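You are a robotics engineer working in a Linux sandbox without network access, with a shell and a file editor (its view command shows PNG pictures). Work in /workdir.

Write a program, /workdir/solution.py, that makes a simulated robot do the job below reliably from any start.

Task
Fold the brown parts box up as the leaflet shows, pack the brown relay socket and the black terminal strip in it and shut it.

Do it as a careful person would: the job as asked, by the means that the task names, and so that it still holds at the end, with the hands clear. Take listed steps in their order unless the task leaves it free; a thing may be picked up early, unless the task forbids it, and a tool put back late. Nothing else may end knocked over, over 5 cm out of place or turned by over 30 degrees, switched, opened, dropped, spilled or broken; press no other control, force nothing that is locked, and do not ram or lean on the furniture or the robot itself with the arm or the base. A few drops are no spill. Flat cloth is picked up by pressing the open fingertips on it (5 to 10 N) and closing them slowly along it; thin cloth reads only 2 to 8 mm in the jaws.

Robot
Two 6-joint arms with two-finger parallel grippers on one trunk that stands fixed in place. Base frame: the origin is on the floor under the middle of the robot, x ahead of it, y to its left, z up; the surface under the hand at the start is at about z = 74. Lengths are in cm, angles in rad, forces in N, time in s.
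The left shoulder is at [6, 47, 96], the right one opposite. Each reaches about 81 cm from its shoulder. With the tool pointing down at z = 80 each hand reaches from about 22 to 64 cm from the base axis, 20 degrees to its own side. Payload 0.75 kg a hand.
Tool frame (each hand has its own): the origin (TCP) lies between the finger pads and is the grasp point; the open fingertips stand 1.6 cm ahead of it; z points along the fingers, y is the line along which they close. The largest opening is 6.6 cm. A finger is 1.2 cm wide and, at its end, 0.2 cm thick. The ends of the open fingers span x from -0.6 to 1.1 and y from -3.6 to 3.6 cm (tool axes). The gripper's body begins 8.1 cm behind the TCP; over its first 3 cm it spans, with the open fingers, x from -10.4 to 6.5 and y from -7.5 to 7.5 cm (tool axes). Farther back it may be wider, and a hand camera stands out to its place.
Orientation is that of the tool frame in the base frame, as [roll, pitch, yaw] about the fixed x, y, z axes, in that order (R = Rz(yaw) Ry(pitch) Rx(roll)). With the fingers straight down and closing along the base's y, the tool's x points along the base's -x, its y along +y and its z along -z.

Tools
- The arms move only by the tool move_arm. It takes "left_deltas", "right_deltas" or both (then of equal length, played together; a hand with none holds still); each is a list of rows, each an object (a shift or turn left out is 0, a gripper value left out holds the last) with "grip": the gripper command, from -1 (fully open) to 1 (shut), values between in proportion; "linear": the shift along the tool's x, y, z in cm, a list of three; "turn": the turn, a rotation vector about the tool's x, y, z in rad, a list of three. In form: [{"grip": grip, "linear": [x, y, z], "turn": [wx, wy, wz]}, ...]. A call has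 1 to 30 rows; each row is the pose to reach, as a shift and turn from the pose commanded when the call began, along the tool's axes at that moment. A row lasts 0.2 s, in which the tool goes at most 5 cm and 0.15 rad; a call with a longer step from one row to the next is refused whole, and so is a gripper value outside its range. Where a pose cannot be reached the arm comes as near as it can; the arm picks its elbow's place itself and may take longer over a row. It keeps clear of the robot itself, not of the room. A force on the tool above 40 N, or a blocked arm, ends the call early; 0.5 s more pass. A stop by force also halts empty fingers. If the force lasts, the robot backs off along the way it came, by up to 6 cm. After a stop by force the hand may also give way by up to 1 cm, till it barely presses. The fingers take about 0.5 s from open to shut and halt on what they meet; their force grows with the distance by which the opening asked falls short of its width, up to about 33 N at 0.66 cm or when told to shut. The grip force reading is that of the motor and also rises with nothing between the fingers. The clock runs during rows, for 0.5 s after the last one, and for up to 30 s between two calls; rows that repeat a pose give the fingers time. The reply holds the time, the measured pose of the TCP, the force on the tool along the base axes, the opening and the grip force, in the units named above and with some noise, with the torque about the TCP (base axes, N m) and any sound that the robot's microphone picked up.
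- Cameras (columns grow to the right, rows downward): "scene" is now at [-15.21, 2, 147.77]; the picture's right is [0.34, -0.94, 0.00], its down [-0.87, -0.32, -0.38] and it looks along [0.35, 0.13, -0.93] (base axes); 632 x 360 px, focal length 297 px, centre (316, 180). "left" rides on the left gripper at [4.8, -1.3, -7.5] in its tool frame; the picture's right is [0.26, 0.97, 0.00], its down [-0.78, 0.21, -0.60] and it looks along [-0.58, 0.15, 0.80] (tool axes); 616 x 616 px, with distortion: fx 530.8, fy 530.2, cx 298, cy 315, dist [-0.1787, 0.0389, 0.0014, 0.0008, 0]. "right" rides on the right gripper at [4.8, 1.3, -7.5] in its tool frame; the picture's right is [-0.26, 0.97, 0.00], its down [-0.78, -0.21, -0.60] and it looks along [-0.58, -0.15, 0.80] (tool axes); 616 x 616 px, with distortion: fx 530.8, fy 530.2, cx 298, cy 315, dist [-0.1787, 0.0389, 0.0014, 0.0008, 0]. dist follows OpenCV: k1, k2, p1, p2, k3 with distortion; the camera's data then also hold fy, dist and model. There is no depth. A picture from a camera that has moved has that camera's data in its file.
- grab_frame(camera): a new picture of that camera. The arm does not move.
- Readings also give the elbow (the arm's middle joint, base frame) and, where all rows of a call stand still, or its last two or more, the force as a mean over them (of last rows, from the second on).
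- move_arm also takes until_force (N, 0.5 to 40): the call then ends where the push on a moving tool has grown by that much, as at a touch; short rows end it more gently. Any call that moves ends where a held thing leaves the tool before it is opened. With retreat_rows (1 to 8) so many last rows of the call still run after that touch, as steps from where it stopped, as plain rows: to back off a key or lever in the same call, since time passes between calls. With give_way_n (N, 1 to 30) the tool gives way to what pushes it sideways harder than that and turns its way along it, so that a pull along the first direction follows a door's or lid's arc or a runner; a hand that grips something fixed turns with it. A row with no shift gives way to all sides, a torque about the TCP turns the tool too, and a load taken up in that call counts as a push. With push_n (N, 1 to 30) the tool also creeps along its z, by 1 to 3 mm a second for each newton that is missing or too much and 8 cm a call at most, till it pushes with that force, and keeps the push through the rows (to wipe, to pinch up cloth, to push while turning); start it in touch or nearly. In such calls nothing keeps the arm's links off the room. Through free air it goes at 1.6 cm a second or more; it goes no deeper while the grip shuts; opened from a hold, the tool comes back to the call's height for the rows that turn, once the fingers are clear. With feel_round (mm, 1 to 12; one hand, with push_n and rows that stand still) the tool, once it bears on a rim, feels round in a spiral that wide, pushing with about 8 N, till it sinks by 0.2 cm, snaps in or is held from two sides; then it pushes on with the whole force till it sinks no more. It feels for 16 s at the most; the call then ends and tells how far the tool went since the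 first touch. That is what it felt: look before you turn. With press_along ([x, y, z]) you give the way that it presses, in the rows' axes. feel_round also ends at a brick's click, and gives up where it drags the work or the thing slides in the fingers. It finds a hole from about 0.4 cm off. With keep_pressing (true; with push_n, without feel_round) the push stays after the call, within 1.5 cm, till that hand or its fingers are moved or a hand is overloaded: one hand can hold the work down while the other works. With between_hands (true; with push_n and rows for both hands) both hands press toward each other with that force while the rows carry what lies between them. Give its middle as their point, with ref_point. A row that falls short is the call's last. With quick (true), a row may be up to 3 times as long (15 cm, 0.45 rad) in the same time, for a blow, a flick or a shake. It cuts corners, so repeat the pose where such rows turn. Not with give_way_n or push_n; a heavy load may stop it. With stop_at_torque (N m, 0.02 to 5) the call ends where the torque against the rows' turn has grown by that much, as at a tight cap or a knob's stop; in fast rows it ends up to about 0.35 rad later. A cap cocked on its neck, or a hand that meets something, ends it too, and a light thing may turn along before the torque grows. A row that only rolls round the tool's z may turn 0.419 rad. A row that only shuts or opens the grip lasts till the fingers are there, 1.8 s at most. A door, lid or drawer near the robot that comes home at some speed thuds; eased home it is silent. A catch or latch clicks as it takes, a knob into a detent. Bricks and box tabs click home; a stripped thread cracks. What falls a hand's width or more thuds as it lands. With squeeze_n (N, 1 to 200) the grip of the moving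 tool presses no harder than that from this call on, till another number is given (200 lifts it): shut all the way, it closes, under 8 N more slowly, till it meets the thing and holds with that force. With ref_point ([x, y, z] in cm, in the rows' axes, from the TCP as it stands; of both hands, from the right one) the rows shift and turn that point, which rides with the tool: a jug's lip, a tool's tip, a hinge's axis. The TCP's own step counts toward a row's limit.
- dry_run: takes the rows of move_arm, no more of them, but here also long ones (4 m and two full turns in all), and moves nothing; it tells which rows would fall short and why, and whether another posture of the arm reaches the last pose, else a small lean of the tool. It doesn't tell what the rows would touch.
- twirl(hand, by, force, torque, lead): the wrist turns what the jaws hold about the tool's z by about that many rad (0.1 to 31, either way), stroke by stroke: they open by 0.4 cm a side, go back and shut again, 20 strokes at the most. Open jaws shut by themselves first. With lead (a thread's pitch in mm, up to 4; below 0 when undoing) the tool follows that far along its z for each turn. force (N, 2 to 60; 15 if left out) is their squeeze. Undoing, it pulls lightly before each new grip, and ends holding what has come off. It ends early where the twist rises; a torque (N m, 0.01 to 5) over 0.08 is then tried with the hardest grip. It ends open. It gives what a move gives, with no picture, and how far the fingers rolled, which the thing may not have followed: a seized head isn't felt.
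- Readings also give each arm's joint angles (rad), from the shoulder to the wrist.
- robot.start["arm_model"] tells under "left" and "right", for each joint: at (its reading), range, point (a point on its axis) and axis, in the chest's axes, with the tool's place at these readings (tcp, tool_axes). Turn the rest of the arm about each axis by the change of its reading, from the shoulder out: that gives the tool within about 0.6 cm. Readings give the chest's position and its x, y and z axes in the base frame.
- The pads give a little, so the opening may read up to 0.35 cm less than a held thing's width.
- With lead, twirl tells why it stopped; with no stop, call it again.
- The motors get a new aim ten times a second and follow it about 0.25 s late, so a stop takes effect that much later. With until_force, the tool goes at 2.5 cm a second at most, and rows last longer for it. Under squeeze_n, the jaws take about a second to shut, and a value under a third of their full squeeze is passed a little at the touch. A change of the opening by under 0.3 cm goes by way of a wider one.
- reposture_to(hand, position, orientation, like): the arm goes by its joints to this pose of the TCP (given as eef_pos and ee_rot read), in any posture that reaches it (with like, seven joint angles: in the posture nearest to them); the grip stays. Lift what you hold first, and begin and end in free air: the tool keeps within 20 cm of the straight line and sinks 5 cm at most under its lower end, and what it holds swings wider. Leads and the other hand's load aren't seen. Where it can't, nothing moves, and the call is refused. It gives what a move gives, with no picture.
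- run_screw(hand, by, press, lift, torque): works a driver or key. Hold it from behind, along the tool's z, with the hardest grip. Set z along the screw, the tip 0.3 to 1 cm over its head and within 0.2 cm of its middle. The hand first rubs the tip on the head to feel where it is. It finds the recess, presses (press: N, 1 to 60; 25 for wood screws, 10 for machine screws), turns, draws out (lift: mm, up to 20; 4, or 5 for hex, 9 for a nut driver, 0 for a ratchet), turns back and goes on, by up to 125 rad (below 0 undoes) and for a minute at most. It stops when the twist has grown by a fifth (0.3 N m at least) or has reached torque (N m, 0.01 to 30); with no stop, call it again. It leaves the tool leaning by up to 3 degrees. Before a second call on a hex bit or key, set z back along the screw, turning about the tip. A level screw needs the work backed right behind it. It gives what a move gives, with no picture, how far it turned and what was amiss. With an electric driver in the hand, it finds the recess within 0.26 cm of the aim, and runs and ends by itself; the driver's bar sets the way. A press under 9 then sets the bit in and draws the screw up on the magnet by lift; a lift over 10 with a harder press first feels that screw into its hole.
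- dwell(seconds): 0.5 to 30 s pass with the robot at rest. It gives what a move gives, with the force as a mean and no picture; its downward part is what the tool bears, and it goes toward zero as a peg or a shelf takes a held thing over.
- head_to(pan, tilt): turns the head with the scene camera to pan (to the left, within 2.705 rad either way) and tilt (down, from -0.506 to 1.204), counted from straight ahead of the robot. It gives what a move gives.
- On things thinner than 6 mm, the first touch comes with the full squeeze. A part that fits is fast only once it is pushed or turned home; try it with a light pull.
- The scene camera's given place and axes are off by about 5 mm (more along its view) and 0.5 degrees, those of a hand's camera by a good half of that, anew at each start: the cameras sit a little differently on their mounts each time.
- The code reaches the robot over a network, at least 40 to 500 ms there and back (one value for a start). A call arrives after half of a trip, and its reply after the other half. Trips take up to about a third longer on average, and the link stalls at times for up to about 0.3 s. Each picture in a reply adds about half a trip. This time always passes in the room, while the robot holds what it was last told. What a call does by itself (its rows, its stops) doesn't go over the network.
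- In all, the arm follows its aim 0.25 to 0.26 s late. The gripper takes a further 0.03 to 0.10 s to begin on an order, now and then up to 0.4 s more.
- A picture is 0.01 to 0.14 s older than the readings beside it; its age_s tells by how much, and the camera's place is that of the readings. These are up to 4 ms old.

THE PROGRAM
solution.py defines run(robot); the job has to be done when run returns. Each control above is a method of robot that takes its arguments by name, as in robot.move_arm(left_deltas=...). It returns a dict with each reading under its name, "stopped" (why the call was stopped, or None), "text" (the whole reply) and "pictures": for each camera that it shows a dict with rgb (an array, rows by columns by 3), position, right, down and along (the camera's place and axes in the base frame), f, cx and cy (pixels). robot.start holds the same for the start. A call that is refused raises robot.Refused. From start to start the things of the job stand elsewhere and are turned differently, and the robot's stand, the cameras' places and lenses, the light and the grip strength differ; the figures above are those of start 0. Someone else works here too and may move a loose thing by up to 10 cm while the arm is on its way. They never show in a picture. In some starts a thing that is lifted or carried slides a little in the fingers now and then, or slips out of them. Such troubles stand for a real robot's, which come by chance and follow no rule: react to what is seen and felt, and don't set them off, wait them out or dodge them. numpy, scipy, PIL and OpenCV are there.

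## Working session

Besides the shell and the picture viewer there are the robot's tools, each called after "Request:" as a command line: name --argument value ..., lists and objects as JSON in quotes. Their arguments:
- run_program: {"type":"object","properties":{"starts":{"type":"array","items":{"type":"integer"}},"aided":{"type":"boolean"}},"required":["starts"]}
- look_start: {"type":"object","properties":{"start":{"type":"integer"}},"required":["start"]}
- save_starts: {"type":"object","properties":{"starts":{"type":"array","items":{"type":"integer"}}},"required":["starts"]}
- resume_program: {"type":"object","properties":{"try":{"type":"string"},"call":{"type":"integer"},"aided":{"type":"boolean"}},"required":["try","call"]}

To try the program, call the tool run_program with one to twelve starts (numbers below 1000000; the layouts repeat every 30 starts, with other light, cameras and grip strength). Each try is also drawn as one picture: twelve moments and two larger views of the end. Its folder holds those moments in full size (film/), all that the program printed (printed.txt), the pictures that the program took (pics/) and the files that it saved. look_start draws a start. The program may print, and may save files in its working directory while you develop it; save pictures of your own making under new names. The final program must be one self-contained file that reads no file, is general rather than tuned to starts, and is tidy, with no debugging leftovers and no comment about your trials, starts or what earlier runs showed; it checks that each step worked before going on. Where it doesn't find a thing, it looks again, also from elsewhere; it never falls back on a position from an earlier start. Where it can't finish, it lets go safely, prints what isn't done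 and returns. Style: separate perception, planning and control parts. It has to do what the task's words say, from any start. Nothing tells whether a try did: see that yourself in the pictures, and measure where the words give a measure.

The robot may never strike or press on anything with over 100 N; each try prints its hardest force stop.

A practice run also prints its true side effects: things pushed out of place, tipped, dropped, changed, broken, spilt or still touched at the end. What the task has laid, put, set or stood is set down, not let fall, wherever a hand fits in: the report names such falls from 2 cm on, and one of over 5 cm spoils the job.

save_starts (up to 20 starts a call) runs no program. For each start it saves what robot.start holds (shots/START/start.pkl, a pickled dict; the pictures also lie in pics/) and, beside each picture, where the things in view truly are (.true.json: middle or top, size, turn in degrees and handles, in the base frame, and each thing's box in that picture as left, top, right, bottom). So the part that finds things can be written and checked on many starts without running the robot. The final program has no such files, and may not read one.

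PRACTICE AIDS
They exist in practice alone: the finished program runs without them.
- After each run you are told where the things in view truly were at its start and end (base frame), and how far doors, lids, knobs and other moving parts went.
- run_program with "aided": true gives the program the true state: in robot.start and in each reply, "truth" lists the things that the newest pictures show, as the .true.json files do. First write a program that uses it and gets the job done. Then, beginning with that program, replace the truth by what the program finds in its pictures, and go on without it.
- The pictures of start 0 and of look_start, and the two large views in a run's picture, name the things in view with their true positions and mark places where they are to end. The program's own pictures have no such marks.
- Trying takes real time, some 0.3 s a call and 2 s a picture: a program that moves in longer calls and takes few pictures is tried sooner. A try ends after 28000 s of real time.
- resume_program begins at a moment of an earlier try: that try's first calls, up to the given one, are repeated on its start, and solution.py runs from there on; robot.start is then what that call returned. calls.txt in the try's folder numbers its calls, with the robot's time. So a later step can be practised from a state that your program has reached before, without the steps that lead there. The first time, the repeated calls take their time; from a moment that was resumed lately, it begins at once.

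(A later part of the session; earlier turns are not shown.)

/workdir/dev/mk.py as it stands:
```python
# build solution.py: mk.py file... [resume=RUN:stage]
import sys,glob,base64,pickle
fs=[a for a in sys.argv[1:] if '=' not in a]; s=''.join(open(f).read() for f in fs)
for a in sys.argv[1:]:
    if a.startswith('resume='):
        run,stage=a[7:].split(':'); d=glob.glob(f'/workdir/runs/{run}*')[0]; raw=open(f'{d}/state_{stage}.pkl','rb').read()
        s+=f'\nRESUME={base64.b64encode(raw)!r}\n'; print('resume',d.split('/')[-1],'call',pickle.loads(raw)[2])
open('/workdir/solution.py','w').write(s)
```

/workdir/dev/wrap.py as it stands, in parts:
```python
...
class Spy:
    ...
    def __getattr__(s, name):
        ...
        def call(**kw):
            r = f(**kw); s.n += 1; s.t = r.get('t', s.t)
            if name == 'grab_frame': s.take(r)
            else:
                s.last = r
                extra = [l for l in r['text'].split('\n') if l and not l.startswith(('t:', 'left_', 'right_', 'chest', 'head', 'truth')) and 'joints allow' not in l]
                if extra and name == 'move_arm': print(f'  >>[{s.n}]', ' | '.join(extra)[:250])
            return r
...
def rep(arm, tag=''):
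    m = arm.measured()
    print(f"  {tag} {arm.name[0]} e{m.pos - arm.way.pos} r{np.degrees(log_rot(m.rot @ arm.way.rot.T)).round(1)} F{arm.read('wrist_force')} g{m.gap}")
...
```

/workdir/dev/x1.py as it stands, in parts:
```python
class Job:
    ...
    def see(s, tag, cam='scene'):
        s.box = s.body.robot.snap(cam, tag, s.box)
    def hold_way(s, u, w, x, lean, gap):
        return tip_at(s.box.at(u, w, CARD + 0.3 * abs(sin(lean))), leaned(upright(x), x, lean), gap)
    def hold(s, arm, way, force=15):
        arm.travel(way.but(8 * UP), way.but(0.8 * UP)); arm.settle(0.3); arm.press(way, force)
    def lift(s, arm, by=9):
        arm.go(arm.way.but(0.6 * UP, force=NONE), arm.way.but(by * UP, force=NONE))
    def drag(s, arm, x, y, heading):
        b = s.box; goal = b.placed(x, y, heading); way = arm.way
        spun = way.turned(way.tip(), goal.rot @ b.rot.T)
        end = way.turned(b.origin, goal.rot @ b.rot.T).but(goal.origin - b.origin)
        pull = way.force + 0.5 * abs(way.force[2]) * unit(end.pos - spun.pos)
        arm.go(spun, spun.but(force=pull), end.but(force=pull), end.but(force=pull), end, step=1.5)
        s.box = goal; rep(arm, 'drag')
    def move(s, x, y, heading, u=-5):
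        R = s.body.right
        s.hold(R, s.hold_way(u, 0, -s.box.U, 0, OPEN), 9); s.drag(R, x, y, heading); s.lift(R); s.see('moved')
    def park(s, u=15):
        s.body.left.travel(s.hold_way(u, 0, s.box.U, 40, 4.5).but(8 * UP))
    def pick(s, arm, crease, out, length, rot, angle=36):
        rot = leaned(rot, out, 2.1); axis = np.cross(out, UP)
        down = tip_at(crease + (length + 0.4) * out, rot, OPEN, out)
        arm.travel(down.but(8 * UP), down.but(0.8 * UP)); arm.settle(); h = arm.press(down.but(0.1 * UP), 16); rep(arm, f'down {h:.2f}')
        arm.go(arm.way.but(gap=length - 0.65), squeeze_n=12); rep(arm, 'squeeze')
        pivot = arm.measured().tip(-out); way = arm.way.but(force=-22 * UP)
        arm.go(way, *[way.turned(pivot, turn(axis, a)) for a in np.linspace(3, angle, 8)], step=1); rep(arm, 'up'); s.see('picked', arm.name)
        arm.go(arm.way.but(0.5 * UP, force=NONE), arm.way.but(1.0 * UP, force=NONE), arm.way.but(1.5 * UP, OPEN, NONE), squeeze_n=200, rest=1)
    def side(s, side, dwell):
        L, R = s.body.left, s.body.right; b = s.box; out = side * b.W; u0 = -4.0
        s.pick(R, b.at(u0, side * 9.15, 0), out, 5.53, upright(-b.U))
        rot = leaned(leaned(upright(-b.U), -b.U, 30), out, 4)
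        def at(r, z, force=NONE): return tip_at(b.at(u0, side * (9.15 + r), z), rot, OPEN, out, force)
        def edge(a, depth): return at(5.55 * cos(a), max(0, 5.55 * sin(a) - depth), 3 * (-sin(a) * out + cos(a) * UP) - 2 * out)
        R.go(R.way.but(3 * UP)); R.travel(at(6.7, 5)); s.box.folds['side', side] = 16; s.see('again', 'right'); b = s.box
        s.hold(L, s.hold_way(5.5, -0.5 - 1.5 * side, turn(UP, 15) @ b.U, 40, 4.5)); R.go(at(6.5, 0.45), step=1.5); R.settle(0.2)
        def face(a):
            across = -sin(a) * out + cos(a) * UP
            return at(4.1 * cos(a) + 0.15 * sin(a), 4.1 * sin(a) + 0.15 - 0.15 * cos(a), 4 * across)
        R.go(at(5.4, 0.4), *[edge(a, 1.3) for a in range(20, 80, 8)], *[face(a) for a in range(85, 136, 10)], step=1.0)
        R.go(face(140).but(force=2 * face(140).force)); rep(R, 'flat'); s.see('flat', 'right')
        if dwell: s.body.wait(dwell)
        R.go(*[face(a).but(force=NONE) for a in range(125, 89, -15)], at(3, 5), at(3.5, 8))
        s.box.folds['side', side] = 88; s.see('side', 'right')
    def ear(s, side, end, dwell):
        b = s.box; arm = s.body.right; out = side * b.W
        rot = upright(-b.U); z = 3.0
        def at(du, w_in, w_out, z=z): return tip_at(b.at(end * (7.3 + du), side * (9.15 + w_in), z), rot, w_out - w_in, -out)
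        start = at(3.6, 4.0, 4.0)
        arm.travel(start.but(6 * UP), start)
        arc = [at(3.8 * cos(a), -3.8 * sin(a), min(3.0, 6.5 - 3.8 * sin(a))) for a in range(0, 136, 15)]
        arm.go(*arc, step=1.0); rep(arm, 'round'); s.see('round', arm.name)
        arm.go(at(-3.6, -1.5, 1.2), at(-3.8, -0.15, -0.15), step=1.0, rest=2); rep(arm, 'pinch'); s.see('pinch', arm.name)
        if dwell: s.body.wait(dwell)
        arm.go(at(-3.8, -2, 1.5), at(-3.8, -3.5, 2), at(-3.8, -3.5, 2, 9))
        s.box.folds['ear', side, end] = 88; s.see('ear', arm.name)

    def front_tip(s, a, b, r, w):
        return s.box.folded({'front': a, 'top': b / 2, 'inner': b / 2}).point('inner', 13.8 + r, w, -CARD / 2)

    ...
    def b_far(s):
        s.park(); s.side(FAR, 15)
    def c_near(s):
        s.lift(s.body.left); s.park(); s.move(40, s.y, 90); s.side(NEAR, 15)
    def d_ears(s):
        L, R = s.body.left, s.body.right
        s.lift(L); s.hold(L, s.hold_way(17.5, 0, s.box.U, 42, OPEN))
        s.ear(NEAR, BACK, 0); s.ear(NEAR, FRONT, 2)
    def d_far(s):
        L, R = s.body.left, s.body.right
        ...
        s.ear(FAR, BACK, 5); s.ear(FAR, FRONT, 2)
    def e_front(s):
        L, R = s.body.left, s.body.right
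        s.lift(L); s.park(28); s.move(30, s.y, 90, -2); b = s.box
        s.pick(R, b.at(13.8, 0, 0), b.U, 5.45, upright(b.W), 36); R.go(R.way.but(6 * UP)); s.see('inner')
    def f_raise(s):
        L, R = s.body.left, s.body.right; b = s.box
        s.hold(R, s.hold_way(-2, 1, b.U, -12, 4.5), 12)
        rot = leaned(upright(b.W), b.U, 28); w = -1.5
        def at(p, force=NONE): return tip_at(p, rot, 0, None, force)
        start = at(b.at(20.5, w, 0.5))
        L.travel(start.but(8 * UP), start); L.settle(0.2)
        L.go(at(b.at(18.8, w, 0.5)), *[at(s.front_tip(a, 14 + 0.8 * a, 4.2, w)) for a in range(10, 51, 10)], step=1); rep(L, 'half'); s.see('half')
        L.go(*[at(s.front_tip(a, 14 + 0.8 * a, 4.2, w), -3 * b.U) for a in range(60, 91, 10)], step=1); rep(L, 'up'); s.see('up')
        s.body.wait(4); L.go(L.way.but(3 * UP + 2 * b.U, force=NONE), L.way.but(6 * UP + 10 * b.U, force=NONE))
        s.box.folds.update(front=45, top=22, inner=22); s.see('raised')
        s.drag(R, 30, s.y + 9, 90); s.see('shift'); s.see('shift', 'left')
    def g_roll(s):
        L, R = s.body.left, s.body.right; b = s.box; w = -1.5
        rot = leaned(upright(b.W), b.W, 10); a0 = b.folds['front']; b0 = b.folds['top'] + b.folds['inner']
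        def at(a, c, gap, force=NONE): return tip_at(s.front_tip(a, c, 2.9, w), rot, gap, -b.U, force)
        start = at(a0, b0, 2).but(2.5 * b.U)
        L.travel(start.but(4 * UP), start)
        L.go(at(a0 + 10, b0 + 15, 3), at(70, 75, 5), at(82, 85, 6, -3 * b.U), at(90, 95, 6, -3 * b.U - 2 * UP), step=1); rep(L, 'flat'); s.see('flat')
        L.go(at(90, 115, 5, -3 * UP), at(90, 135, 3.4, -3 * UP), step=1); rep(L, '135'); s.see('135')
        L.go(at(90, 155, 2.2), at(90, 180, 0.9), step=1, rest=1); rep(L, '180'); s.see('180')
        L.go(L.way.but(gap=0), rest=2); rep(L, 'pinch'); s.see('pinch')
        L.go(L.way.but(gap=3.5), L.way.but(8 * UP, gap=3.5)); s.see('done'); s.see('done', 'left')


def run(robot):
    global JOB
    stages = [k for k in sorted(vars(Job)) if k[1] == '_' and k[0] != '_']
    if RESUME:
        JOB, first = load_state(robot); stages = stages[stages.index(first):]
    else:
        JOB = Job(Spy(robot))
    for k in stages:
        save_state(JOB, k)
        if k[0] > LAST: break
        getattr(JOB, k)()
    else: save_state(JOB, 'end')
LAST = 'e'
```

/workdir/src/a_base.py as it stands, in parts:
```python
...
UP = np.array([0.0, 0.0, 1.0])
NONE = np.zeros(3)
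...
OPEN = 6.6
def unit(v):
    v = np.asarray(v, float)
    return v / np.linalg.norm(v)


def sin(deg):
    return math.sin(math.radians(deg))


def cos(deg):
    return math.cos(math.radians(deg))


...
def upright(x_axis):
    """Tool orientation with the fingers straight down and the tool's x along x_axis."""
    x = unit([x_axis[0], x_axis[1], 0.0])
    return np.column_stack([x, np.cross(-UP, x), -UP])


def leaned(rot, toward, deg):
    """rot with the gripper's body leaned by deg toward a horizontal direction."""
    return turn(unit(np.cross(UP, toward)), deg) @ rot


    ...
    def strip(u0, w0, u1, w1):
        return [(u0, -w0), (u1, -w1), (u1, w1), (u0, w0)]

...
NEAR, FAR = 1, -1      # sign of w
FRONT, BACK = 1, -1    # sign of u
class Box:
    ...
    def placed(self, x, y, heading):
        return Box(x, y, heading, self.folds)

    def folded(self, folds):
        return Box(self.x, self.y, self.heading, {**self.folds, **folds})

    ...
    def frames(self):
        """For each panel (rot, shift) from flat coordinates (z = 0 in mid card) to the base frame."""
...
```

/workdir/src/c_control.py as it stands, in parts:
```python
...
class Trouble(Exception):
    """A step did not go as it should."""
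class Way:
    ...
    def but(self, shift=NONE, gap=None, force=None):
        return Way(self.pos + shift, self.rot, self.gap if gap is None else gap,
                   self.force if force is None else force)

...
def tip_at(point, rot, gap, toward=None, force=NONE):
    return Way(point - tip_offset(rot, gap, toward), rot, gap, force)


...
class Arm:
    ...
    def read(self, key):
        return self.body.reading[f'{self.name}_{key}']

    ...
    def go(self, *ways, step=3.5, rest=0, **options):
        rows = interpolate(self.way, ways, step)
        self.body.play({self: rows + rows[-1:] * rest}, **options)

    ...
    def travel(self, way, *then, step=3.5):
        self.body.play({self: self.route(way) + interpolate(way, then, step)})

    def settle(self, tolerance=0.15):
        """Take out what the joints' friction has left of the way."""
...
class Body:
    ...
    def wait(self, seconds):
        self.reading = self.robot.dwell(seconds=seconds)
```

```bash
cd /workdir
python3 - <<'EOF'
s=open('/workdir/dev/x1.py').read()
a=s.index("    def ear(s"); b=s.index("    def front_tip")
s=s[:a]+'''    def on_panel(s, box, panel, u, w, along, flip, gap):
        rot, shift = box.frames()[panel]; z = rot @ unit([along[0], along[1], 0]); y = flip * rot[:, 2]
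        return tip_at(rot @ np.array([u, w, 0]) + shift, np.column_stack([np.cross(y, z), y, z]), gap)
    def carry(s, x, y, heading, side=FAR, u=0):
        R = s.body.right; b = s.box; goal = b.placed(x, y, heading)
        def at(box, gap): return s.on_panel(box, ('side', side), u, side * 12.4, (0, -side), -side, gap)
        if at(b, 0).rot[:, 0] @ b.U > 0: raise Trouble('flip')
        R.travel(at(b, 3).but(7 * UP), at(b, 3)); R.settle(0.25); R.go(at(b, 0)); rep(R, 'grip')
        R.go(at(goal, 0), step=2); R.settle(0.2); R.go(at(goal, 3), at(goal, 3).but(7 * UP)); s.box = goal; s.see('carried')
    def ear(s, side, end, dwell, top=158):
        arm = s.body.right; name = ('ear', side, end); lean = 15 if (side, end) == (NEAR, FRONT) else 0
        def at(a, gap, tilt=86):
            return s.on_panel(s.box.folded({('side', side): tilt, name: a}), name, end * 11.6, side * 12.4, (end * sin(lean), -side * cos(lean)), -end, gap)
        start = at(0, 3)
        arm.travel(start.but(7 * UP), start); arm.settle(0.25); arm.go(at(0, 0)); rep(arm, 'grip')
        arm.go(*[at(a, 0) for a in np.linspace(0, top, 24)[1:]]); rep(arm, 'round'); s.see('round', arm.name)
        if dwell: s.body.wait(dwell)
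        arm.go(*[at(a, 0) for a in np.linspace(top, 95, 10)[1:]]); arm.go(at(95, 3), at(95, 3).but(6 * UP))
        s.box.folds[name] = 88; s.see('ear', arm.name)

'''+s[b:]
a=s.index("    def d_ears(s"); b=s.index("    def e_front")
s=s[:a]+'''    def d_ears(s):
        L, R = s.body.left, s.body.right
        s.lift(L); s.park(22); s.carry(36.5, s.y, 90); s.hold(L, s.hold_way(17.5, 0, s.box.U, 42, OPEN))
        s.ear(NEAR, BACK, 0); s.ear(NEAR, FRONT, 2); s.ear(FAR, BACK, 5); s.ear(FAR, FRONT, 2)
'''+s[b:]
s=s.replace("s.park(28); s.move(30, s.y, 90, -2); b = s.box","s.park(28); s.carry(30, s.y, 90); b = s.box")
s=s.replace("rot, angle=36):","rot, angle=36, gap=OPEN):").replace("rot, OPEN, out)\n        arm.travel(down.but(8","rot, gap, out)\n        arm.travel(down.but(8").replace("upright(b.W), 36)","upright(b.W), 40, 6.1)")
open('/workdir/dev/x1.py','w').write(s)
EOF
python3 dev/mk.py src/a_base.py src/c_control.py dev/wrap.py dev/x1.py resume=021:d_ears; python3 dev/dry.py 24
```

```text
resume 021_start24 call 61
== a_place call 0 t0
== b_far call 7 t14
!! 16 side<b_far r~leaf:finger=1.5
== c_near call 26 t54
== d_ears call 51 t104
!! 54 ear<d_ears r~d405:d405=0.4
== e_front call 91 t183
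!! 76 pick<e_front r~eFf:rail=1.4
!! 77 pick<e_front r~eFf:rail=1.5
== f_raise call 106 t205
dry ok t 204.6 calls 78
```

```bash
cd /workdir && sed -i 's/lean = 15 if/lean = 24 if/' dev/x1.py && python3 dev/mk.py src/a_base.py src/c_control.py dev/wrap.py dev/x1.py resume=021:d_ears; TOL=2.5 python3 dev/dry.py 24 | tail -22
```

```text
resume 021_start24 call 61
== b_far call 7 t14
!! 7 travel<pick r~leaf:finger=2.3
!! 8 press<pick r~leaf:finger=1.9
!! 16 side<b_far r~leaf:finger=1.5
!! 17 side<b_far r~leaf:finger=1.9
== c_near call 26 t54
!! 34 press<hold l~eFf:rail=2.5
!! 35 side<c_near r~plat:rail=2.0
== d_ears call 51 t104
!! 39 lift<d_ears l~eNf:rail=2.5
!! 52 travel<ear r~plat:rail=1.8
!! 53 ear<d_ears r~plat:rail=1.8
!! 54 ear<d_ears r~plat:rail=1.7
!! 55 ear<d_ears r~plat:rail=2.1
!! 64 ear<d_ears r~d405:cam=1.8 r~d405:rail=2.4
!! 66 ear<d_ears r~d405:rail=2.4
== e_front call 91 t183
!! 67 lift<e_front l~rail:d405=2.4
!! 76 pick<e_front r~eFf:rail=1.4 r~eNf:rail=1.8
!! 77 pick<e_front r~eFf:rail=1.5 r~eNf:rail=1.9
== f_raise call 106 t205
dry ok t 204.6 calls 78
```

Request:
resume_program --try "021_start24" --call 61 --aided true

```text
start 24: the program ran to its end; ended at 244 s after 67 calls; force stops 0; side effects: none; picture: runs/022_start24/film.png
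truly, at the start (base frame, cm): brown parts box middle [39.2, -4.7, 74.1], turned -178.0 degrees; brown relay socket middle [46.5, 21.1, 75.9], turned 173.0 degrees; brown parts box inside top [39.2, -4.9, 74.3], turned -178.0 degrees; black terminal strip middle [49.0, 31.2, 75.9], turned -112.0 degrees; brown parts box inner wall middle [38.6, 11.8, 74.1], turned to -0.0 degrees (shut 90.0, open 0.0); brown parts box wall top middle [38.7, 8.8, 74.1], turned to -0.0 degrees (shut 90.0, open 0.0); order board middle [47.7, 26.5, 74.5], turned 168.0 degrees; brown parts box front wall middle [38.9, 5.7, 74.1], turned to -0.0 degrees (shut 90.0, open 0.0); brown parts box right side middle [27.3, -5.1, 74.1], turned to -0.0 degrees (shut 90.0, open 0.0); brown parts box back wall middle [39.6, -15.1, 74.1], turned to -0.0 degrees (shut 90.0, open 0.0); brown parts box right front ear middle [27.0, 5.1, 74.1], turned to -0.0 degrees (shut 90.0, open 0.0); brown parts box right back ear middle [27.7, -15.4, 74.1], turned to 0.0 degrees (shut 90.0, open 0.0); brown parts box left front ear middle [50.8, 6.0, 74.1], turned to -0.0 degrees (shut 90.0, open 0.0); brown parts box left side middle [51.2, -4.3, 74.1], turned to -0.0 degrees (shut 90.0, open 0.0); brown parts box left back ear middle [51.5, -14.5, 74.1], turned to 0.0 degrees (shut 90.0, open 0.0); brown parts box lid middle [40.0, -25.0, 74.1], turned to 0.0 degrees (shut 90.0, open 0.0)
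truly, at the end (base frame, cm): brown parts box middle [30.1, -19.6, 74.2], turned -179.0 degrees; brown parts box inside top [30.1, -19.7, 74.3], turned -179.0 degrees; black terminal strip middle [49.0, 31.2, 75.9], turned -112.0 degrees; brown parts box inner wall middle [29.9, -3.1, 74.7], turned to 11.8 degrees (shut 90.0, open 0.0); brown parts box wall top middle [30.0, -6.1, 74.2], turned to -0.1 degrees (shut 90.0, open 0.0); brown parts box front wall middle [30.0, -9.1, 74.2], turned to -0.0 degrees (shut 90.0, open 0.0); brown parts box left front ear middle [36.6, -11.9, 77.2], turned to 85.9 degrees (shut 90.0, open 0.0); brown parts box right front ear middle [23.4, -11.9, 77.3], turned to 81.1 degrees (shut 90.0, open 0.0); brown parts box left side middle [39.6, -19.4, 76.9], turned to 84.0 degrees (shut 90.0, open 0.0); brown parts box right side middle [20.6, -19.7, 76.9], turned to 81.6 degrees (shut 90.0, open 0.0); order board middle [47.7, 26.5, 74.5], turned 168.0 degrees; brown parts box left back ear middle [36.8, -26.7, 77.2], turned to 91.8 degrees (shut 90.0, open 0.0); brown parts box right back ear middle [23.6, -27.5, 77.3], turned to 80.4 degrees (shut 90.0, open 0.0); brown parts box back wall middle [30.3, -30.0, 74.1], turned to 0.0 degrees (shut 90.0, open 0.0); brown parts box lid middle [30.4, -39.9, 74.1], turned to -0.0 degrees (shut 90.0, open 0.0); brown parts box left lid wing middle [41.2, -40.1, 74.2], turned to 0.0 degrees (shut 90.0, open 0.0)
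truly, parts that move: brown parts box inner wall turns from 90 (shut) to 0 (open) degrees: -0 at the start, -0 to 32.2 on the way, 11.8 at the end; brown parts box wall top turns from 90 (shut) to 0 (open) degrees: -0 at the start, -0.2 to 10.4 on the way, -0.1 at the end; brown parts box front wall turns from 90 (shut) to 0 (open) degrees: -0 at the start, -3.3 to 0.4 on the way, -0 at the end; brown parts box right side turns from 90 (shut) to 0 (open) degrees: -0 at the start, -0 to 139.4 on the way, 81.6 at the end; brown parts box back wall turns from 90 (shut) to 0 (open) degrees: -0 at the start, -0.8 to 0.9 on the way, 0 at the end; brown parts box right front ear turns from 90 (shut) to 0 (open) degrees: -0 at the start, -9.6 to 144.1 on the way, 81.1 at the end; brown parts box right back ear turns from 90 (shut) to 0 (open) degrees: 0 at the start, -9.6 to 157 on the way, 80.4 at the end; brown parts box left front ear turns from 90 (shut) to 0 (open) degrees: -0 at the start, -0.5 to 152.3 on the way, 85.9 at the end
== d_ears call 61 t0
  grip r e[-0.04  0.03 -0.25] r[0.3 0.5 0.1] F[2.3, 1.5, 2.9] g0.17
#11 t136 carried: (36.5,-18.7,90) sN=83 sF=82
  grip r e[ 0.11  0.09 -0.22] r[ 0.3 -0.1  0.5] F[-0.2, 0.6, 4.1] g0.16
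  round r e[ 0.12  0.12 -0.07] r[ 0.5 -0.3 -0.2] F[2.8, 4.7, -1.3] g0.16
#12 t153 round: (36.6,-18.7,90,tilt1) fr=-2 sN=85 eNb=157 sF=82
#13 t157 ear: (36.5,-18.7,90) sN=83 eNb=81 sF=82
  grip r e[-0.03 -0.14 -0.11] r[ 0.1 -0.2  0.4] F[1.0, 2.7, 1.2] g0.19
  round r e[-0.39  0.99  0.14] r[ 0.8 -0.1  3.2] F[-3.6, 0.0, 2.1] g0.35
#14 t168 round: (35.2,-19.1,85) sN=80 eNf=144 eNb=81 sF=82
#15 t175 ear: (35.2,-19.1,85) sN=82 eNf=82 eNb=81 sF=82
  grip r e[0.01 0.26 0.03] r[ 0.7  0.1 -0.2] F[-3.1, -1.0, -0.1] g0.16
  round r e[-0.06  0.47  0.11] r[0.5 0.1 0.7] F[-3.5, -0.6, 1.9] g0.17
#16 t187 round: (35.1,-19.1,85,tilt1) fr=-3 in=2 sN=82 eNf=82 eNb=81 sF=85 eFb=157
#17 t197 ear: (35.1,-19.1,85) sN=82 eNf=82 eNb=81 sF=84 eFb=92
  grip r e[ 0.01 -0.11 -0.16] r[0.1 0.  0. ] F[3.5, 5.4, 2.6] g0.17
  round r e[-0.36  0.61 -0.02] r[ 0.7  0.6 -0.8] F[-5.3, -0.7, 1.0] g0.31
#18 t208 round: (34.5,-19.2,83,tilt1) fr=-2 sN=82 eNf=81 eNb=81 sF=82 eFf=152 eFb=92
#19 t215 ear: (33.8,-19.3,81) sN=82 eNf=81 eNb=81 sF=84 eFf=86 eFb=92
== e_front call 108 t215
  grip r e[ 0.02  0.1  -0.01] r[ 0.2  0.2 -0.1] F[-2.0, -0.6, 0.7] g0.16
#20 t227 carried: (30.0,-19.1,90) sN=82 eNf=81 eNb=81 sF=84 eFf=86 eFb=92
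  down 0.10 r e[ 0.02 -0.1   0.1 ] r[-0.5  0.1  0.1] F[-4.6, -8.8, 23.8] g6.01
  squeeze r e[0.04 0.07 0.11] r[-0.6  0.1  0.2] F[-2.5, -5.7, 22.1] g5.73
  up r e[-0.13 -0.29  0.06] r[-0.7 -1.4  1.5] F[2.2, 6.2, 17.0] g5.51
#21 t240 picked: (30.2,-18.9,91) to=10 in=32 sN=82 eNf=81 eNb=81 sF=84 eFf=86 eFb=92
  >>[125] stopped in row 4 (right hand): the held thing left the tool; the commanded pose is now the measured one
#22 t244 inner: (30.1,-19.6,91) in=12 sN=82 eNf=81 eNb=80 sF=84 eFf=86 eFb=92
== f_raise call 128 t244
```

```bash
cd /workdir
python3 - <<'EOF'
s=open('/workdir/dev/x1.py').read()
s=s.replace("s.hold(R, s.hold_way(-2, 1, b.U, -12, 4.5), 12)","s.hold(R, s.hold_way(-2.5, 0.5, b.U, -24, 2.0), 12)").replace("LAST = 'e'","LAST = 'g'")
s=s.replace("w = -1.5","w = -1.0").replace("leaned(upright(b.W), b.W, 10)","upright(b.W)").replace("s.drag(R, 30, s.y + 9, 90)","s.drag(R, 30, s.y + 9, b.heading)")
open('/workdir/dev/x1.py','w').write(s)
EOF
python3 dev/mk.py src/a_base.py src/c_control.py dev/wrap.py dev/x1.py resume=022:f_raise; TOL=2.2 python3 dev/dry.py 24 | sed -n '/f_raise call/,$p'
```

```text
resume 022_start24 call 128
== f_raise call 106 t205
!! 85 drag<f_raise r~eNb:d405=0.7 r~eFb:d405=1.5
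== g_roll call 119 t228
!! 87 g_roll l~cam:finger=2.2
!! 88 g_roll l~cam:rail=0.5 l~stalk:rail=2.0
!! 89 g_roll l~cam:rail=0.3 l~stalk:rail=1.8 l~in:rail=2.1
!! 90 g_roll l~cam:rail=0.6 l~in:rail=2.1
!! 91 g_roll l~cam:rail=0.6 l~in:rail=2.1
== end call 131 t239
dry ok t 238.8 calls 91
```

```bash
cd /workdir && sed -i 's/s.hold_way(-2.5, 0.5, b.U, -24, 2.0)/s.hold_way(-2.5, -0.5, b.U, -28, 1.5)/; s/w = -1.0/w = 1.5/g' dev/x1.py && python3 dev/mk.py src/a_base.py src/c_control.py dev/wrap.py dev/x1.py resume=022:f_raise; TOL=2.2 python3 dev/dry.py 24 | sed -n '/f_raise call/,$p'
```

```text
resume 022_start24 call 128
== f_raise call 106 t205
!! 85 drag<f_raise r~eFb:d405=0.6 r~eNb:d405=1.4 r~eFb:rail=2.0 r~eNb:rail=2.0
== g_roll call 119 t228
!! 88 g_roll l~cam:rail=1.2
!! 89 g_roll l~cam:rail=1.0 l~in:rail=2.1
!! 90 g_roll l~cam:rail=1.3 l~in:rail=2.1
!! 91 g_roll l~cam:rail=1.3 l~in:rail=2.1
== end call 131 t239
dry ok t 238.8 calls 91
```

Request:
resume_program --try "022_start24" --call 128 --aided true

```text
start 24: the program ran to its end; ended at 285 s after 28 calls; force stops 1, the hardest at 40 N; side effects: lot box is still touched; lot box inner is still touched; picture: runs/023_start24/film.png
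truly, at the start (base frame, cm): brown parts box middle [39.2, -4.7, 74.1], turned -178.0 degrees; brown relay socket middle [46.5, 21.1, 75.9], turned 173.0 degrees; brown parts box inside top [39.2, -4.9, 74.3], turned -178.0 degrees; black terminal strip middle [49.0, 31.2, 75.9], turned -112.0 degrees; brown parts box inner wall middle [38.6, 11.8, 74.1], turned to -0.0 degrees (shut 90.0, open 0.0); brown parts box wall top middle [38.7, 8.8, 74.1], turned to -0.0 degrees (shut 90.0, open 0.0); order board middle [47.7, 26.5, 74.5], turned 168.0 degrees; brown parts box front wall middle [38.9, 5.7, 74.1], turned to -0.0 degrees (shut 90.0, open 0.0); brown parts box right side middle [27.3, -5.1, 74.1], turned to -0.0 degrees (shut 90.0, open 0.0); brown parts box back wall middle [39.6, -15.1, 74.1], turned to -0.0 degrees (shut 90.0, open 0.0); brown parts box right front ear middle [27.0, 5.1, 74.1], turned to -0.0 degrees (shut 90.0, open 0.0); brown parts box right back ear middle [27.7, -15.4, 74.1], turned to 0.0 degrees (shut 90.0, open 0.0); brown parts box left front ear middle [50.8, 6.0, 74.1], turned to -0.0 degrees (shut 90.0, open 0.0); brown parts box left side middle [51.2, -4.3, 74.1], turned to -0.0 degrees (shut 90.0, open 0.0); brown parts box left back ear middle [51.5, -14.5, 74.1], turned to 0.0 degrees (shut 90.0, open 0.0); brown parts box lid middle [40.0, -25.0, 74.1], turned to 0.0 degrees (shut 90.0, open 0.0)
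truly, at the end (base frame, cm): brown parts box middle [31.0, -9.9, 74.1], turned 179.0 degrees; brown relay socket middle [46.5, 21.1, 75.9], turned 173.0 degrees; brown parts box inside top [31.0, -10.1, 74.3], turned 179.0 degrees; brown parts box inner wall middle [31.1, -2.8, 82.2], turned to 22.9 degrees (shut 90.0, open 0.0); brown parts box wall top middle [31.1, -0.9, 79.8], turned to 32.9 degrees (shut 90.0, open 0.0); brown parts box back wall middle [30.9, -20.3, 74.2], turned to 0.2 degrees (shut 90.0, open 0.0); brown parts box right back ear middle [24.1, -17.7, 77.4], turned to 79.9 degrees (shut 90.0, open 0.0); brown parts box left side middle [40.7, -10.0, 76.9], turned to 79.3 degrees (shut 90.0, open 0.0); brown parts box right side middle [21.3, -9.8, 76.9], turned to 78.9 degrees (shut 90.0, open 0.0); brown parts box lid middle [30.8, -30.2, 74.2], turned to -0.3 degrees (shut 90.0, open 0.0); brown parts box left lid wing middle [41.6, -30.7, 74.2], turned to 0.1 degrees (shut 90.0, open 0.0); brown parts box lid flap middle [30.7, -39.7, 74.2], turned to 0.0 degrees (shut 90.0, open 0.0); order board middle [47.7, 26.5, 74.5], turned 168.0 degrees; box leaflet middle [75.2, -16.6, 87.3], turned -77.0 degrees
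truly, parts that move: brown parts box inner wall turns from 90 (shut) to 0 (open) degrees: -0 at the start, -0 to 39.1 on the way, 22.9 at the end; brown parts box wall top turns from 90 (shut) to 0 (open) degrees: -0 at the start, -0.2 to 49.9 on the way, 32.9 at the end; brown parts box front wall turns from 90 (shut) to 0 (open) degrees: -0 at the start, -5 to 96.2 on the way, 74.6 at the end; brown parts box right side turns from 90 (shut) to 0 (open) degrees: -0 at the start, -0 to 86.1 on the way, 78.9 at the end; brown parts box back wall turns from 90 (shut) to 0 (open) degrees: -0 at the start, -1.2 to 1.4 on the way, 0.2 at the end; brown parts box right front ear turns from 90 (shut) to 0 (open) degrees: -0 at the start, -0.6 to 144.7 on the way, 85.7 at the end; brown parts box right back ear turns from 90 (shut) to 0 (open) degrees: 0 at the start, -0.6 to 157.2 on the way, 79.9 at the end; brown parts box left front ear turns from 90 (shut) to 0 (open) degrees: -0 at the start, -0.5 to 149.3 on the way, 85.8 at the end
== f_raise call 128 t0
  >>[129] stops so far: 1, the hardest at 40 N
  >>[130] stops so far: 1, the hardest at 40 N
  >>[131] stops so far: 1, the hardest at 40 N
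  >>[132] stops so far: 1, the hardest at 40 N
  >>[133] stops so far: 1, the hardest at 40 N
  >>[134] stops so far: 1, the hardest at 40 N
  >>[135] stops so far: 1, the hardest at 40 N
  half l e[ 0.27  0.45 -0.7 ] r[0.8 0.1 0.3] F[-3.4, 9.0, 1.4] g0.01
#23 t261 half: (30.1,-19.6,90) fr=53 to=11 in=36 sN=82 eNf=81 eNb=80 sF=84 eFf=84 eFb=77
  >>[137] stops so far: 1, the hardest at 40 N
  up l e[ 0.14 -0.16 -0.07] r[ 0.  -0.1  0.4] F[-3.7, 11.7, 2.8] g0.01
#24 t264 up: (30.1,-19.6,90) fr=94 to=41 in=39 sN=79 eNf=118 eNb=80 sF=80 eFf=118 eFb=76
  >>[140] stops so far: 1, the hardest at 40 N
#25 t270 raised: (30.1,-19.6,90) fr=52 to=21 in=19 sN=79 eNf=82 eNb=80 sF=79 eFf=85 eFb=76
  >>[142] stops so far: 1, the hardest at 40 N
  drag r e[ 1.06 -0.1   0.14] r[-0.2 -1.4  0.4] F[-1.7, -5.8, 24.3] g1.55
#26 t273 shift: (31.0,-9.9,89) fr=48 to=20 in=19 sN=79 eNf=81 eNb=80 sF=79 eFf=84 eFb=77
#27 t273 shift: (31.0,-9.9,89) fr=48 to=20 in=19 sN=79 eNf=81 eNb=80 sF=79 eFf=84 eFb=77
== g_roll call 144 t273
  >>[145] stops so far: 1, the hardest at 40 N
  >>[146] stops so far: 1, the hardest at 40 N
  flat l e[0.31 0.49 0.31] r[0.8 0.3 0.4] F[-7.9, 24.0, 16.4] g5.78
#28 t278 flat: (31.0,-9.9,89) fr=96 to=45 in=33 sN=78 eNf=120 eNb=80 sF=77 eFf=123 eFb=77
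  >>[148] stops so far: 1, the hardest at 40 N
  135 l e[ 0.31 -0.16  2.2 ] r[-1.  -0.5  0.1] F[-10.1, 21.0, 27.5] g3.18
#29 t280 135: (31.0,-9.9,89) fr=96 to=46 in=33 sN=78 eNf=128 eNb=80 sF=78 eFf=125 eFb=77
  >>[150] stops so far: 1, the hardest at 40 N
  180 l e[ 0.24 -1.79  3.4 ] r[-4.1 -1.9 -0.2] F[0.9, -6.1, 20.6] g0.92
#30 t281 180: (31.0,-9.9,89) fr=95 to=48 in=33 sN=79 eNf=125 eNb=80 sF=79 eFf=124 eFb=77
  >>[152] stops so far: 1, the hardest at 40 N
  pinch l e[ 0.26 -1.75  3.38] r[-4.1 -2.  -0.3] F[0.8, -5.6, 19.5] g0.0
#31 t283 pinch: (31.0,-9.9,89) fr=95 to=50 in=32 sN=79 eNf=125 eNb=80 sF=80 eFf=125 eFb=77
  >>[154] stops so far: 1, the hardest at 40 N
#32 t285 done: (31.0,-9.9,89) fr=75 to=33 in=23 sN=79 eNf=86 eNb=80 sF=79 eFf=86 eFb=77
#33 t285 done: (31.0,-9.9,89) fr=75 to=33 in=23 sN=79 eNf=86 eNb=80 sF=79 eFf=86
== end call 156 t285
```

```bash
cd /workdir && sed -i "s/if extra and name == 'move_arm'/extra = [l for l in extra if 'stops so far' not in l or 'stopped' in l]\n                if extra and name == 'move_arm'/" dev/wrap.py && python3 dev/show.py - 23-30 32 33 27 26
```

```text
(no output)
```

View /workdir/tmp/s.png

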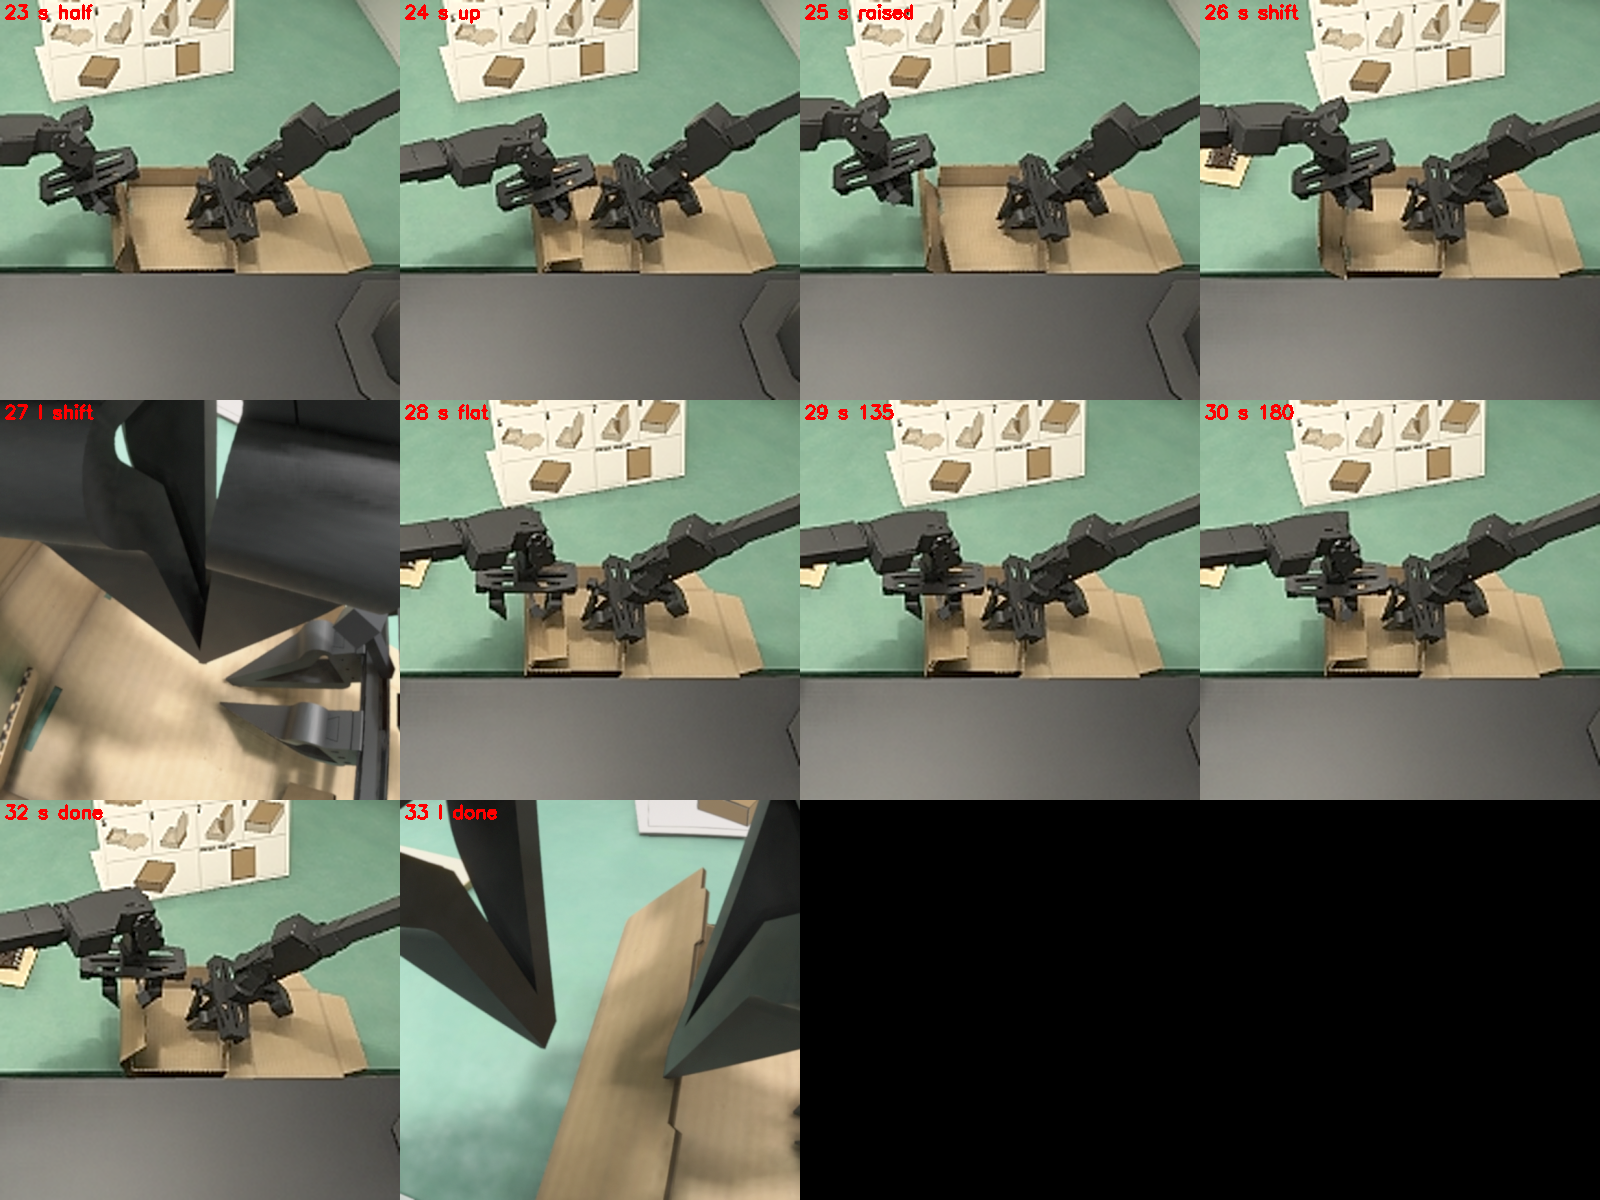

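```bash
cd /workdir
python3 - <<'EOF'
s=open('/workdir/dev/x1.py').read()
s=s.replace("""        R.go(face(140).but(force=2 * face(140).force)); rep(R, 'flat'); s.see('flat', 'right')
        if dwell: s.body.wait(dwell)
        R.go(*[face(a).but(force=NONE) for a in range(125, 89, -15)], at(3, 5), at(3.5, 8))
""","""        for a, k in ((142, 2), (148, 3), (154, 4), (158, 5)):
            R.go(face(a).but(force=k * face(a).force)); rep(R, f'flat{a}'); s.see('flat', 'right')
        if dwell: s.body.wait(dwell)
        R.go(*[face(a).but(force=NONE) for a in range(140, 89, -15)], at(3, 5), at(3.5, 8))
""").replace("s.side(FAR, 15)","s.side(FAR, 3)").replace("LAST = 'g'","LAST = 'c'")
s=s.replace("s.lift(s.body.left); s.park(); s.move(40, s.y, 90)","s.lift(s.body.left); s.park(); s.carry(40, s.y, 90)")
open('/workdir/dev/x1.py','w').write(s)
EOF
python3 dev/mk.py src/a_base.py src/c_control.py dev/wrap.py dev/x1.py resume=016:b_far; python3 dev/dry.py 24
```

```text
resume 016_start24 call 7
== a_place call 0 t0
== b_far call 7 t14
!! 16 side<b_far r~leaf:finger=1.5
== c_near call 32 t45
== d_ears call 63 t96
dry ok t 96.2 calls 44
```

Request:
resume_program --try "016_start24" --call 7 --aided true

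```text
start 24: the program ran to its end; ended at 123 s after 70 calls; force stops 0; side effects: lot box is still touched; picture: runs/024_start24/film.png
truly, at the start (base frame, cm): brown parts box middle [39.2, -4.7, 74.1], turned -178.0 degrees; brown relay socket middle [46.5, 21.1, 75.9], turned 173.0 degrees; brown parts box inside top [39.2, -4.9, 74.3], turned -178.0 degrees; black terminal strip middle [49.0, 31.2, 75.9], turned -112.0 degrees; brown parts box inner wall middle [38.6, 11.8, 74.1], turned to -0.0 degrees (shut 90.0, open 0.0); brown parts box wall top middle [38.7, 8.8, 74.1], turned to -0.0 degrees (shut 90.0, open 0.0); order board middle [47.7, 26.5, 74.5], turned 168.0 degrees; brown parts box front wall middle [38.9, 5.7, 74.1], turned to -0.0 degrees (shut 90.0, open 0.0); brown parts box right side middle [27.3, -5.1, 74.1], turned to -0.0 degrees (shut 90.0, open 0.0); brown parts box back wall middle [39.6, -15.1, 74.1], turned to -0.0 degrees (shut 90.0, open 0.0); brown parts box right front ear middle [27.0, 5.1, 74.1], turned to -0.0 degrees (shut 90.0, open 0.0); brown parts box right back ear middle [27.7, -15.4, 74.1], turned to 0.0 degrees (shut 90.0, open 0.0); brown parts box left front ear middle [50.8, 6.0, 74.1], turned to -0.0 degrees (shut 90.0, open 0.0); brown parts box left side middle [51.2, -4.3, 74.1], turned to -0.0 degrees (shut 90.0, open 0.0); brown parts box left back ear middle [51.5, -14.5, 74.1], turned to 0.0 degrees (shut 90.0, open 0.0); brown parts box lid middle [40.0, -25.0, 74.1], turned to 0.0 degrees (shut 90.0, open 0.0)
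truly, at the end (base frame, cm): brown parts box middle [40.7, -18.7, 74.1], turned 180.0 degrees; brown relay socket middle [46.5, 21.1, 75.9], turned 173.0 degrees; brown parts box inside top [40.7, -18.9, 74.3], turned 180.0 degrees; black terminal strip middle [49.0, 31.2, 75.9], turned -112.0 degrees; brown parts box front wall middle [40.7, -8.3, 74.2], turned to 0.1 degrees (shut 90.0, open 0.0); brown parts box wall top middle [40.7, -5.2, 74.2], turned to -0.1 degrees (shut 90.0, open 0.0); brown parts box right side middle [31.8, -18.7, 76.9], turned to 95.8 degrees (shut 90.0, open 0.0); brown parts box right back ear middle [30.0, -28.4, 77.1], turned to -38.2 degrees (shut 90.0, open 0.0); brown parts box left front ear middle [51.6, -9.2, 77.0], turned to -39.8 degrees (shut 90.0, open 0.0); brown parts box left side middle [49.7, -18.8, 76.9], turned to 91.8 degrees (shut 90.0, open 0.0); brown parts box inner wall middle [40.7, -2.2, 74.2], turned to -0.0 degrees (shut 90.0, open 0.0); brown parts box right front ear middle [29.8, -9.3, 77.1], turned to -43.2 degrees (shut 90.0, open 0.0); brown parts box back wall middle [40.7, -29.2, 74.2], turned to 0.1 degrees (shut 90.0, open 0.0); brown parts box left back ear middle [51.5, -28.5, 77.0], turned to -36.3 degrees (shut 90.0, open 0.0); brown parts box right lid wing middle [29.8, -39.4, 74.2], turned to 0.1 degrees (shut 90.0, open 0.0); brown parts box lid middle [40.6, -39.1, 74.2], turned to -0.1 degrees (shut 90.0, open 0.0)
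truly, parts that move: brown parts box inner wall turns from 90 (shut) to 0 (open) degrees: -0 at the start, -0 to -0 on the way, -0 at the end; brown parts box wall top turns from 90 (shut) to 0 (open) degrees: -0 at the start, -0.1 to -0 on the way, -0.1 at the end; brown parts box front wall turns from 90 (shut) to 0 (open) degrees: -0 at the start, -0 to 0.3 on the way, 0.1 at the end; brown parts box right side turns from 90 (shut) to 0 (open) degrees: -0 at the start, -0 to 160.1 on the way, 95.8 at the end; brown parts box back wall turns from 90 (shut) to 0 (open) degrees: -0 at the start, -0 to 0.4 on the way, 0.1 at the end; brown parts box right front ear turns from 90 (shut) to 0 (open) degrees: -0 at the start, -75.8 to -0 on the way, -43.2 at the end; brown parts box right back ear turns from 90 (shut) to 0 (open) degrees: 0 at the start, -67.8 to 0.3 on the way, -38.2 at the end; brown parts box left front ear turns from 90 (shut) to 0 (open) degrees: -0 at the start, -74.6 to 0.3 on the way, -39.8 at the end
== b_far call 7 t0
  down -0.07 r e[-0.25 -0.02 -0.07] r[-0.1  0.5 -0.1] F[-2.2, -1.1, 24.9] g6.49
  squeeze r e[-0.23 -0.01 -0.06] r[-0.1  0.5 -0.1] F[-1.6, -2.2, 21.7] g6.3
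  up r e[-0.27 -0.1  -0.28] r[ 1.5  1.2 -1.6] F[5.7, 1.1, 14.8] g5.56
#2 t30 picked: (35.4,-17.1,87) sF=38
#3 t36 again: (34.7,-17.2,87) sF=15
  flat142 r e[0.07 0.08 0.31] r[ 0.6 -0.2  0.7] F[4.9, -1.3, 11.0] g6.61
#4 t48 flat: (34.7,-17.4,86) sF=138 eFf=-6 eFb=-6
  flat148 r e[0.08 0.09 0.37] r[ 0.5 -0.2  1.2] F[4.2, -1.8, 18.8] g6.61
#5 t49 flat: (34.7,-17.4,86) sF=144 eFf=-19 eFb=-19
  flat154 r e[0.09 0.03 0.4 ] r[ 0.2 -0.9  1.6] F[7.1, -1.7, 22.2] g6.61
#6 t50 flat: (34.7,-17.4,86) sF=149 eFf=-35 eFb=-35
  flat158 r e[-0.14  0.03  0.04] r[-0.2 -0.9  2.2] F[10.1, 1.4, 18.4] g6.61
#7 t51 flat: (34.7,-17.4,86) sF=160 eFf=-72 eFb=-68
#8 t57 side: (34.7,-17.4,86) sF=92 eFf=-40 eFb=-36
== c_near call 37 t57
  grip r e[-0.13  0.03  0.01] r[0.2 0.2 0.1] F[-3.5, -2.3, 0.6] g0.17
#9 t70 carried: (39.9,-18.7,89) sF=92 eFf=-40 eFb=-36
  down 0.01 r e[-0.2  -0.13  0.01] r[-0.2  0.2  0.2] F[-4.3, -2.4, 24.0] g6.53
  squeeze r e[ 0.14 -0.14  0.01] r[ 0.2 -0.1  0.1] F[-1.1, -2.7, 22.8] g5.8
  up r e[ 0.19 -0.05 -0.09] r[-0.6 -1.3  0.5] F[-8.2, -4.4, 30.4] g5.58
#10 t83 picked: (39.9,-18.7,89) sN=38 sF=92 eFf=-40 eFb=-36
#11 t89 again: (40.3,-18.6,89) sN=14 sF=92 eFf=-40 eFb=-36
  flat142 r e[-0.19  0.33  0.12] r[ 0.7  0.1 -0.1] F[-9.6, -1.4, 10.8] g6.62
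#12 t102 flat: (40.5,-18.7,90) sN=140 eNf=-8 eNb=-8 sF=92 eFf=-40 eFb=-36
  flat148 r e[-0.18  0.34  0.14] r[ 0.6  0.2 -0.3] F[-12.0, -3.6, 21.0] g6.62
#13 t103 flat: (40.5,-18.7,90) sN=146 eNf=-23 eNb=-23 sF=92 eFf=-40 eFb=-36
  flat154 r e[-0.14  0.33  0.18] r[ 0.8  0.1 -0.4] F[-12.3, -3.7, 23.7] g6.62
#14 t104 flat: (40.6,-18.7,90) sN=152 eNf=-44 eNb=-44 sF=92 eFf=-40 eFb=-36
  flat158 r e[-0.04  0.35 -0.06] r[ 0.4 -0.1 -0.6] F[-11.4, -0.4, 27.2] g6.62
#15 t105 flat: (40.6,-18.7,90) sN=160 eNf=-74 eNb=-68 sF=92 eFf=-40 eFb=-36
#16 t123 side: (40.7,-18.7,90) sN=96 eNf=-43 eNb=-38 sF=92 eFf=-40 eFb=-36
== d_ears call 77 t123
```

```bash
cd /workdir
python3 - <<'EOF'
s=open('/workdir/dev/x1.py').read()
a=s.index("        L.go(*[at(s.front_tip(a, 14 + 0.8 * a, 4.2, w), -3"); b=s.index("def run(robot)")
s=s[:a]+'''        L.go(*[at(s.front_tip(a, 14 + 0.8 * a, 4.2, w)) for a in range(60, 81, 10)], step=1); rep(L, 'up'); s.see('up')
        s.body.wait(4); L.go(L.way.but(3 * UP + 2 * b.U, force=NONE), L.way.but(7 * UP + 12 * b.U, force=NONE))
        s.box.folds.update(front=45, top=18, inner=18); s.see('raised')
        s.drag(R, 30, s.y + 9, b.heading); s.see('shift')
    def g_roll(s):
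        L, R = s.body.left, s.body.right; b = s.box; w = 1.5
        rot = upright(b.W); a0 = b.folds['front']; b0 = b.folds['top'] + b.folds['inner']
        def at(a, c, gap, force=NONE): return tip_at(s.front_tip(a, c, 3.2, w), rot, gap, -b.U, force)
        start = at(a0, b0, 2).but(2.5 * b.U)
        L.travel(start.but(4 * UP), start)
        L.go(at(a0 + 10, b0 + 15, 3), at(68, 75, 5), at(76, 90, 6), at(80, 100, 6.5, -2 * UP), step=1); rep(L, 'flat'); s.see('flat')
        for a, c, g in ((82, 112, 6.2), (83, 125, 5.6), (84, 140, 4.6), (85, 155, 3.4), (87, 168, 2.2)):
            L.go(at(a, c, g, -3 * UP), step=1); rep(L, f'{c}'); s.see(f'{c}')
        L.go(at(90, 180, 0.9), step=1, rest=1); rep(L, '180'); s.see('180')
        L.go(L.way.but(gap=0), rest=2); rep(L, 'pinch'); s.see('pinch')
        L.go(L.way.but(gap=3.5), L.way.but(11 * UP, gap=3.5)); s.see('done'); s.see('done', 'left')


'''+s[b:]
s=s.replace("LAST = 'c'","LAST = 'g'")
open('/workdir/dev/x1.py','w').write(s)
EOF
python3 dev/mk.py src/a_base.py src/c_control.py dev/wrap.py dev/x1.py resume=022:f_raise; python3 dev/dry.py 24 | sed -n '/f_raise call/,$p'
```

```text
resume 022_start24 call 128
== f_raise call 118 t198
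!! 91 drag<f_raise r~eFb:d405=0.6 r~eNb:d405=1.4
== g_roll call 130 t221
!! 98 g_roll l~cam:rail=1.4
!! 99 g_roll l~cam:rail=1.2
!! 100 g_roll l~cam:rail=1.2
!! 101 g_roll l~cam:rail=1.2
== end call 150 t234
dry ok t 234.2 calls 101
```

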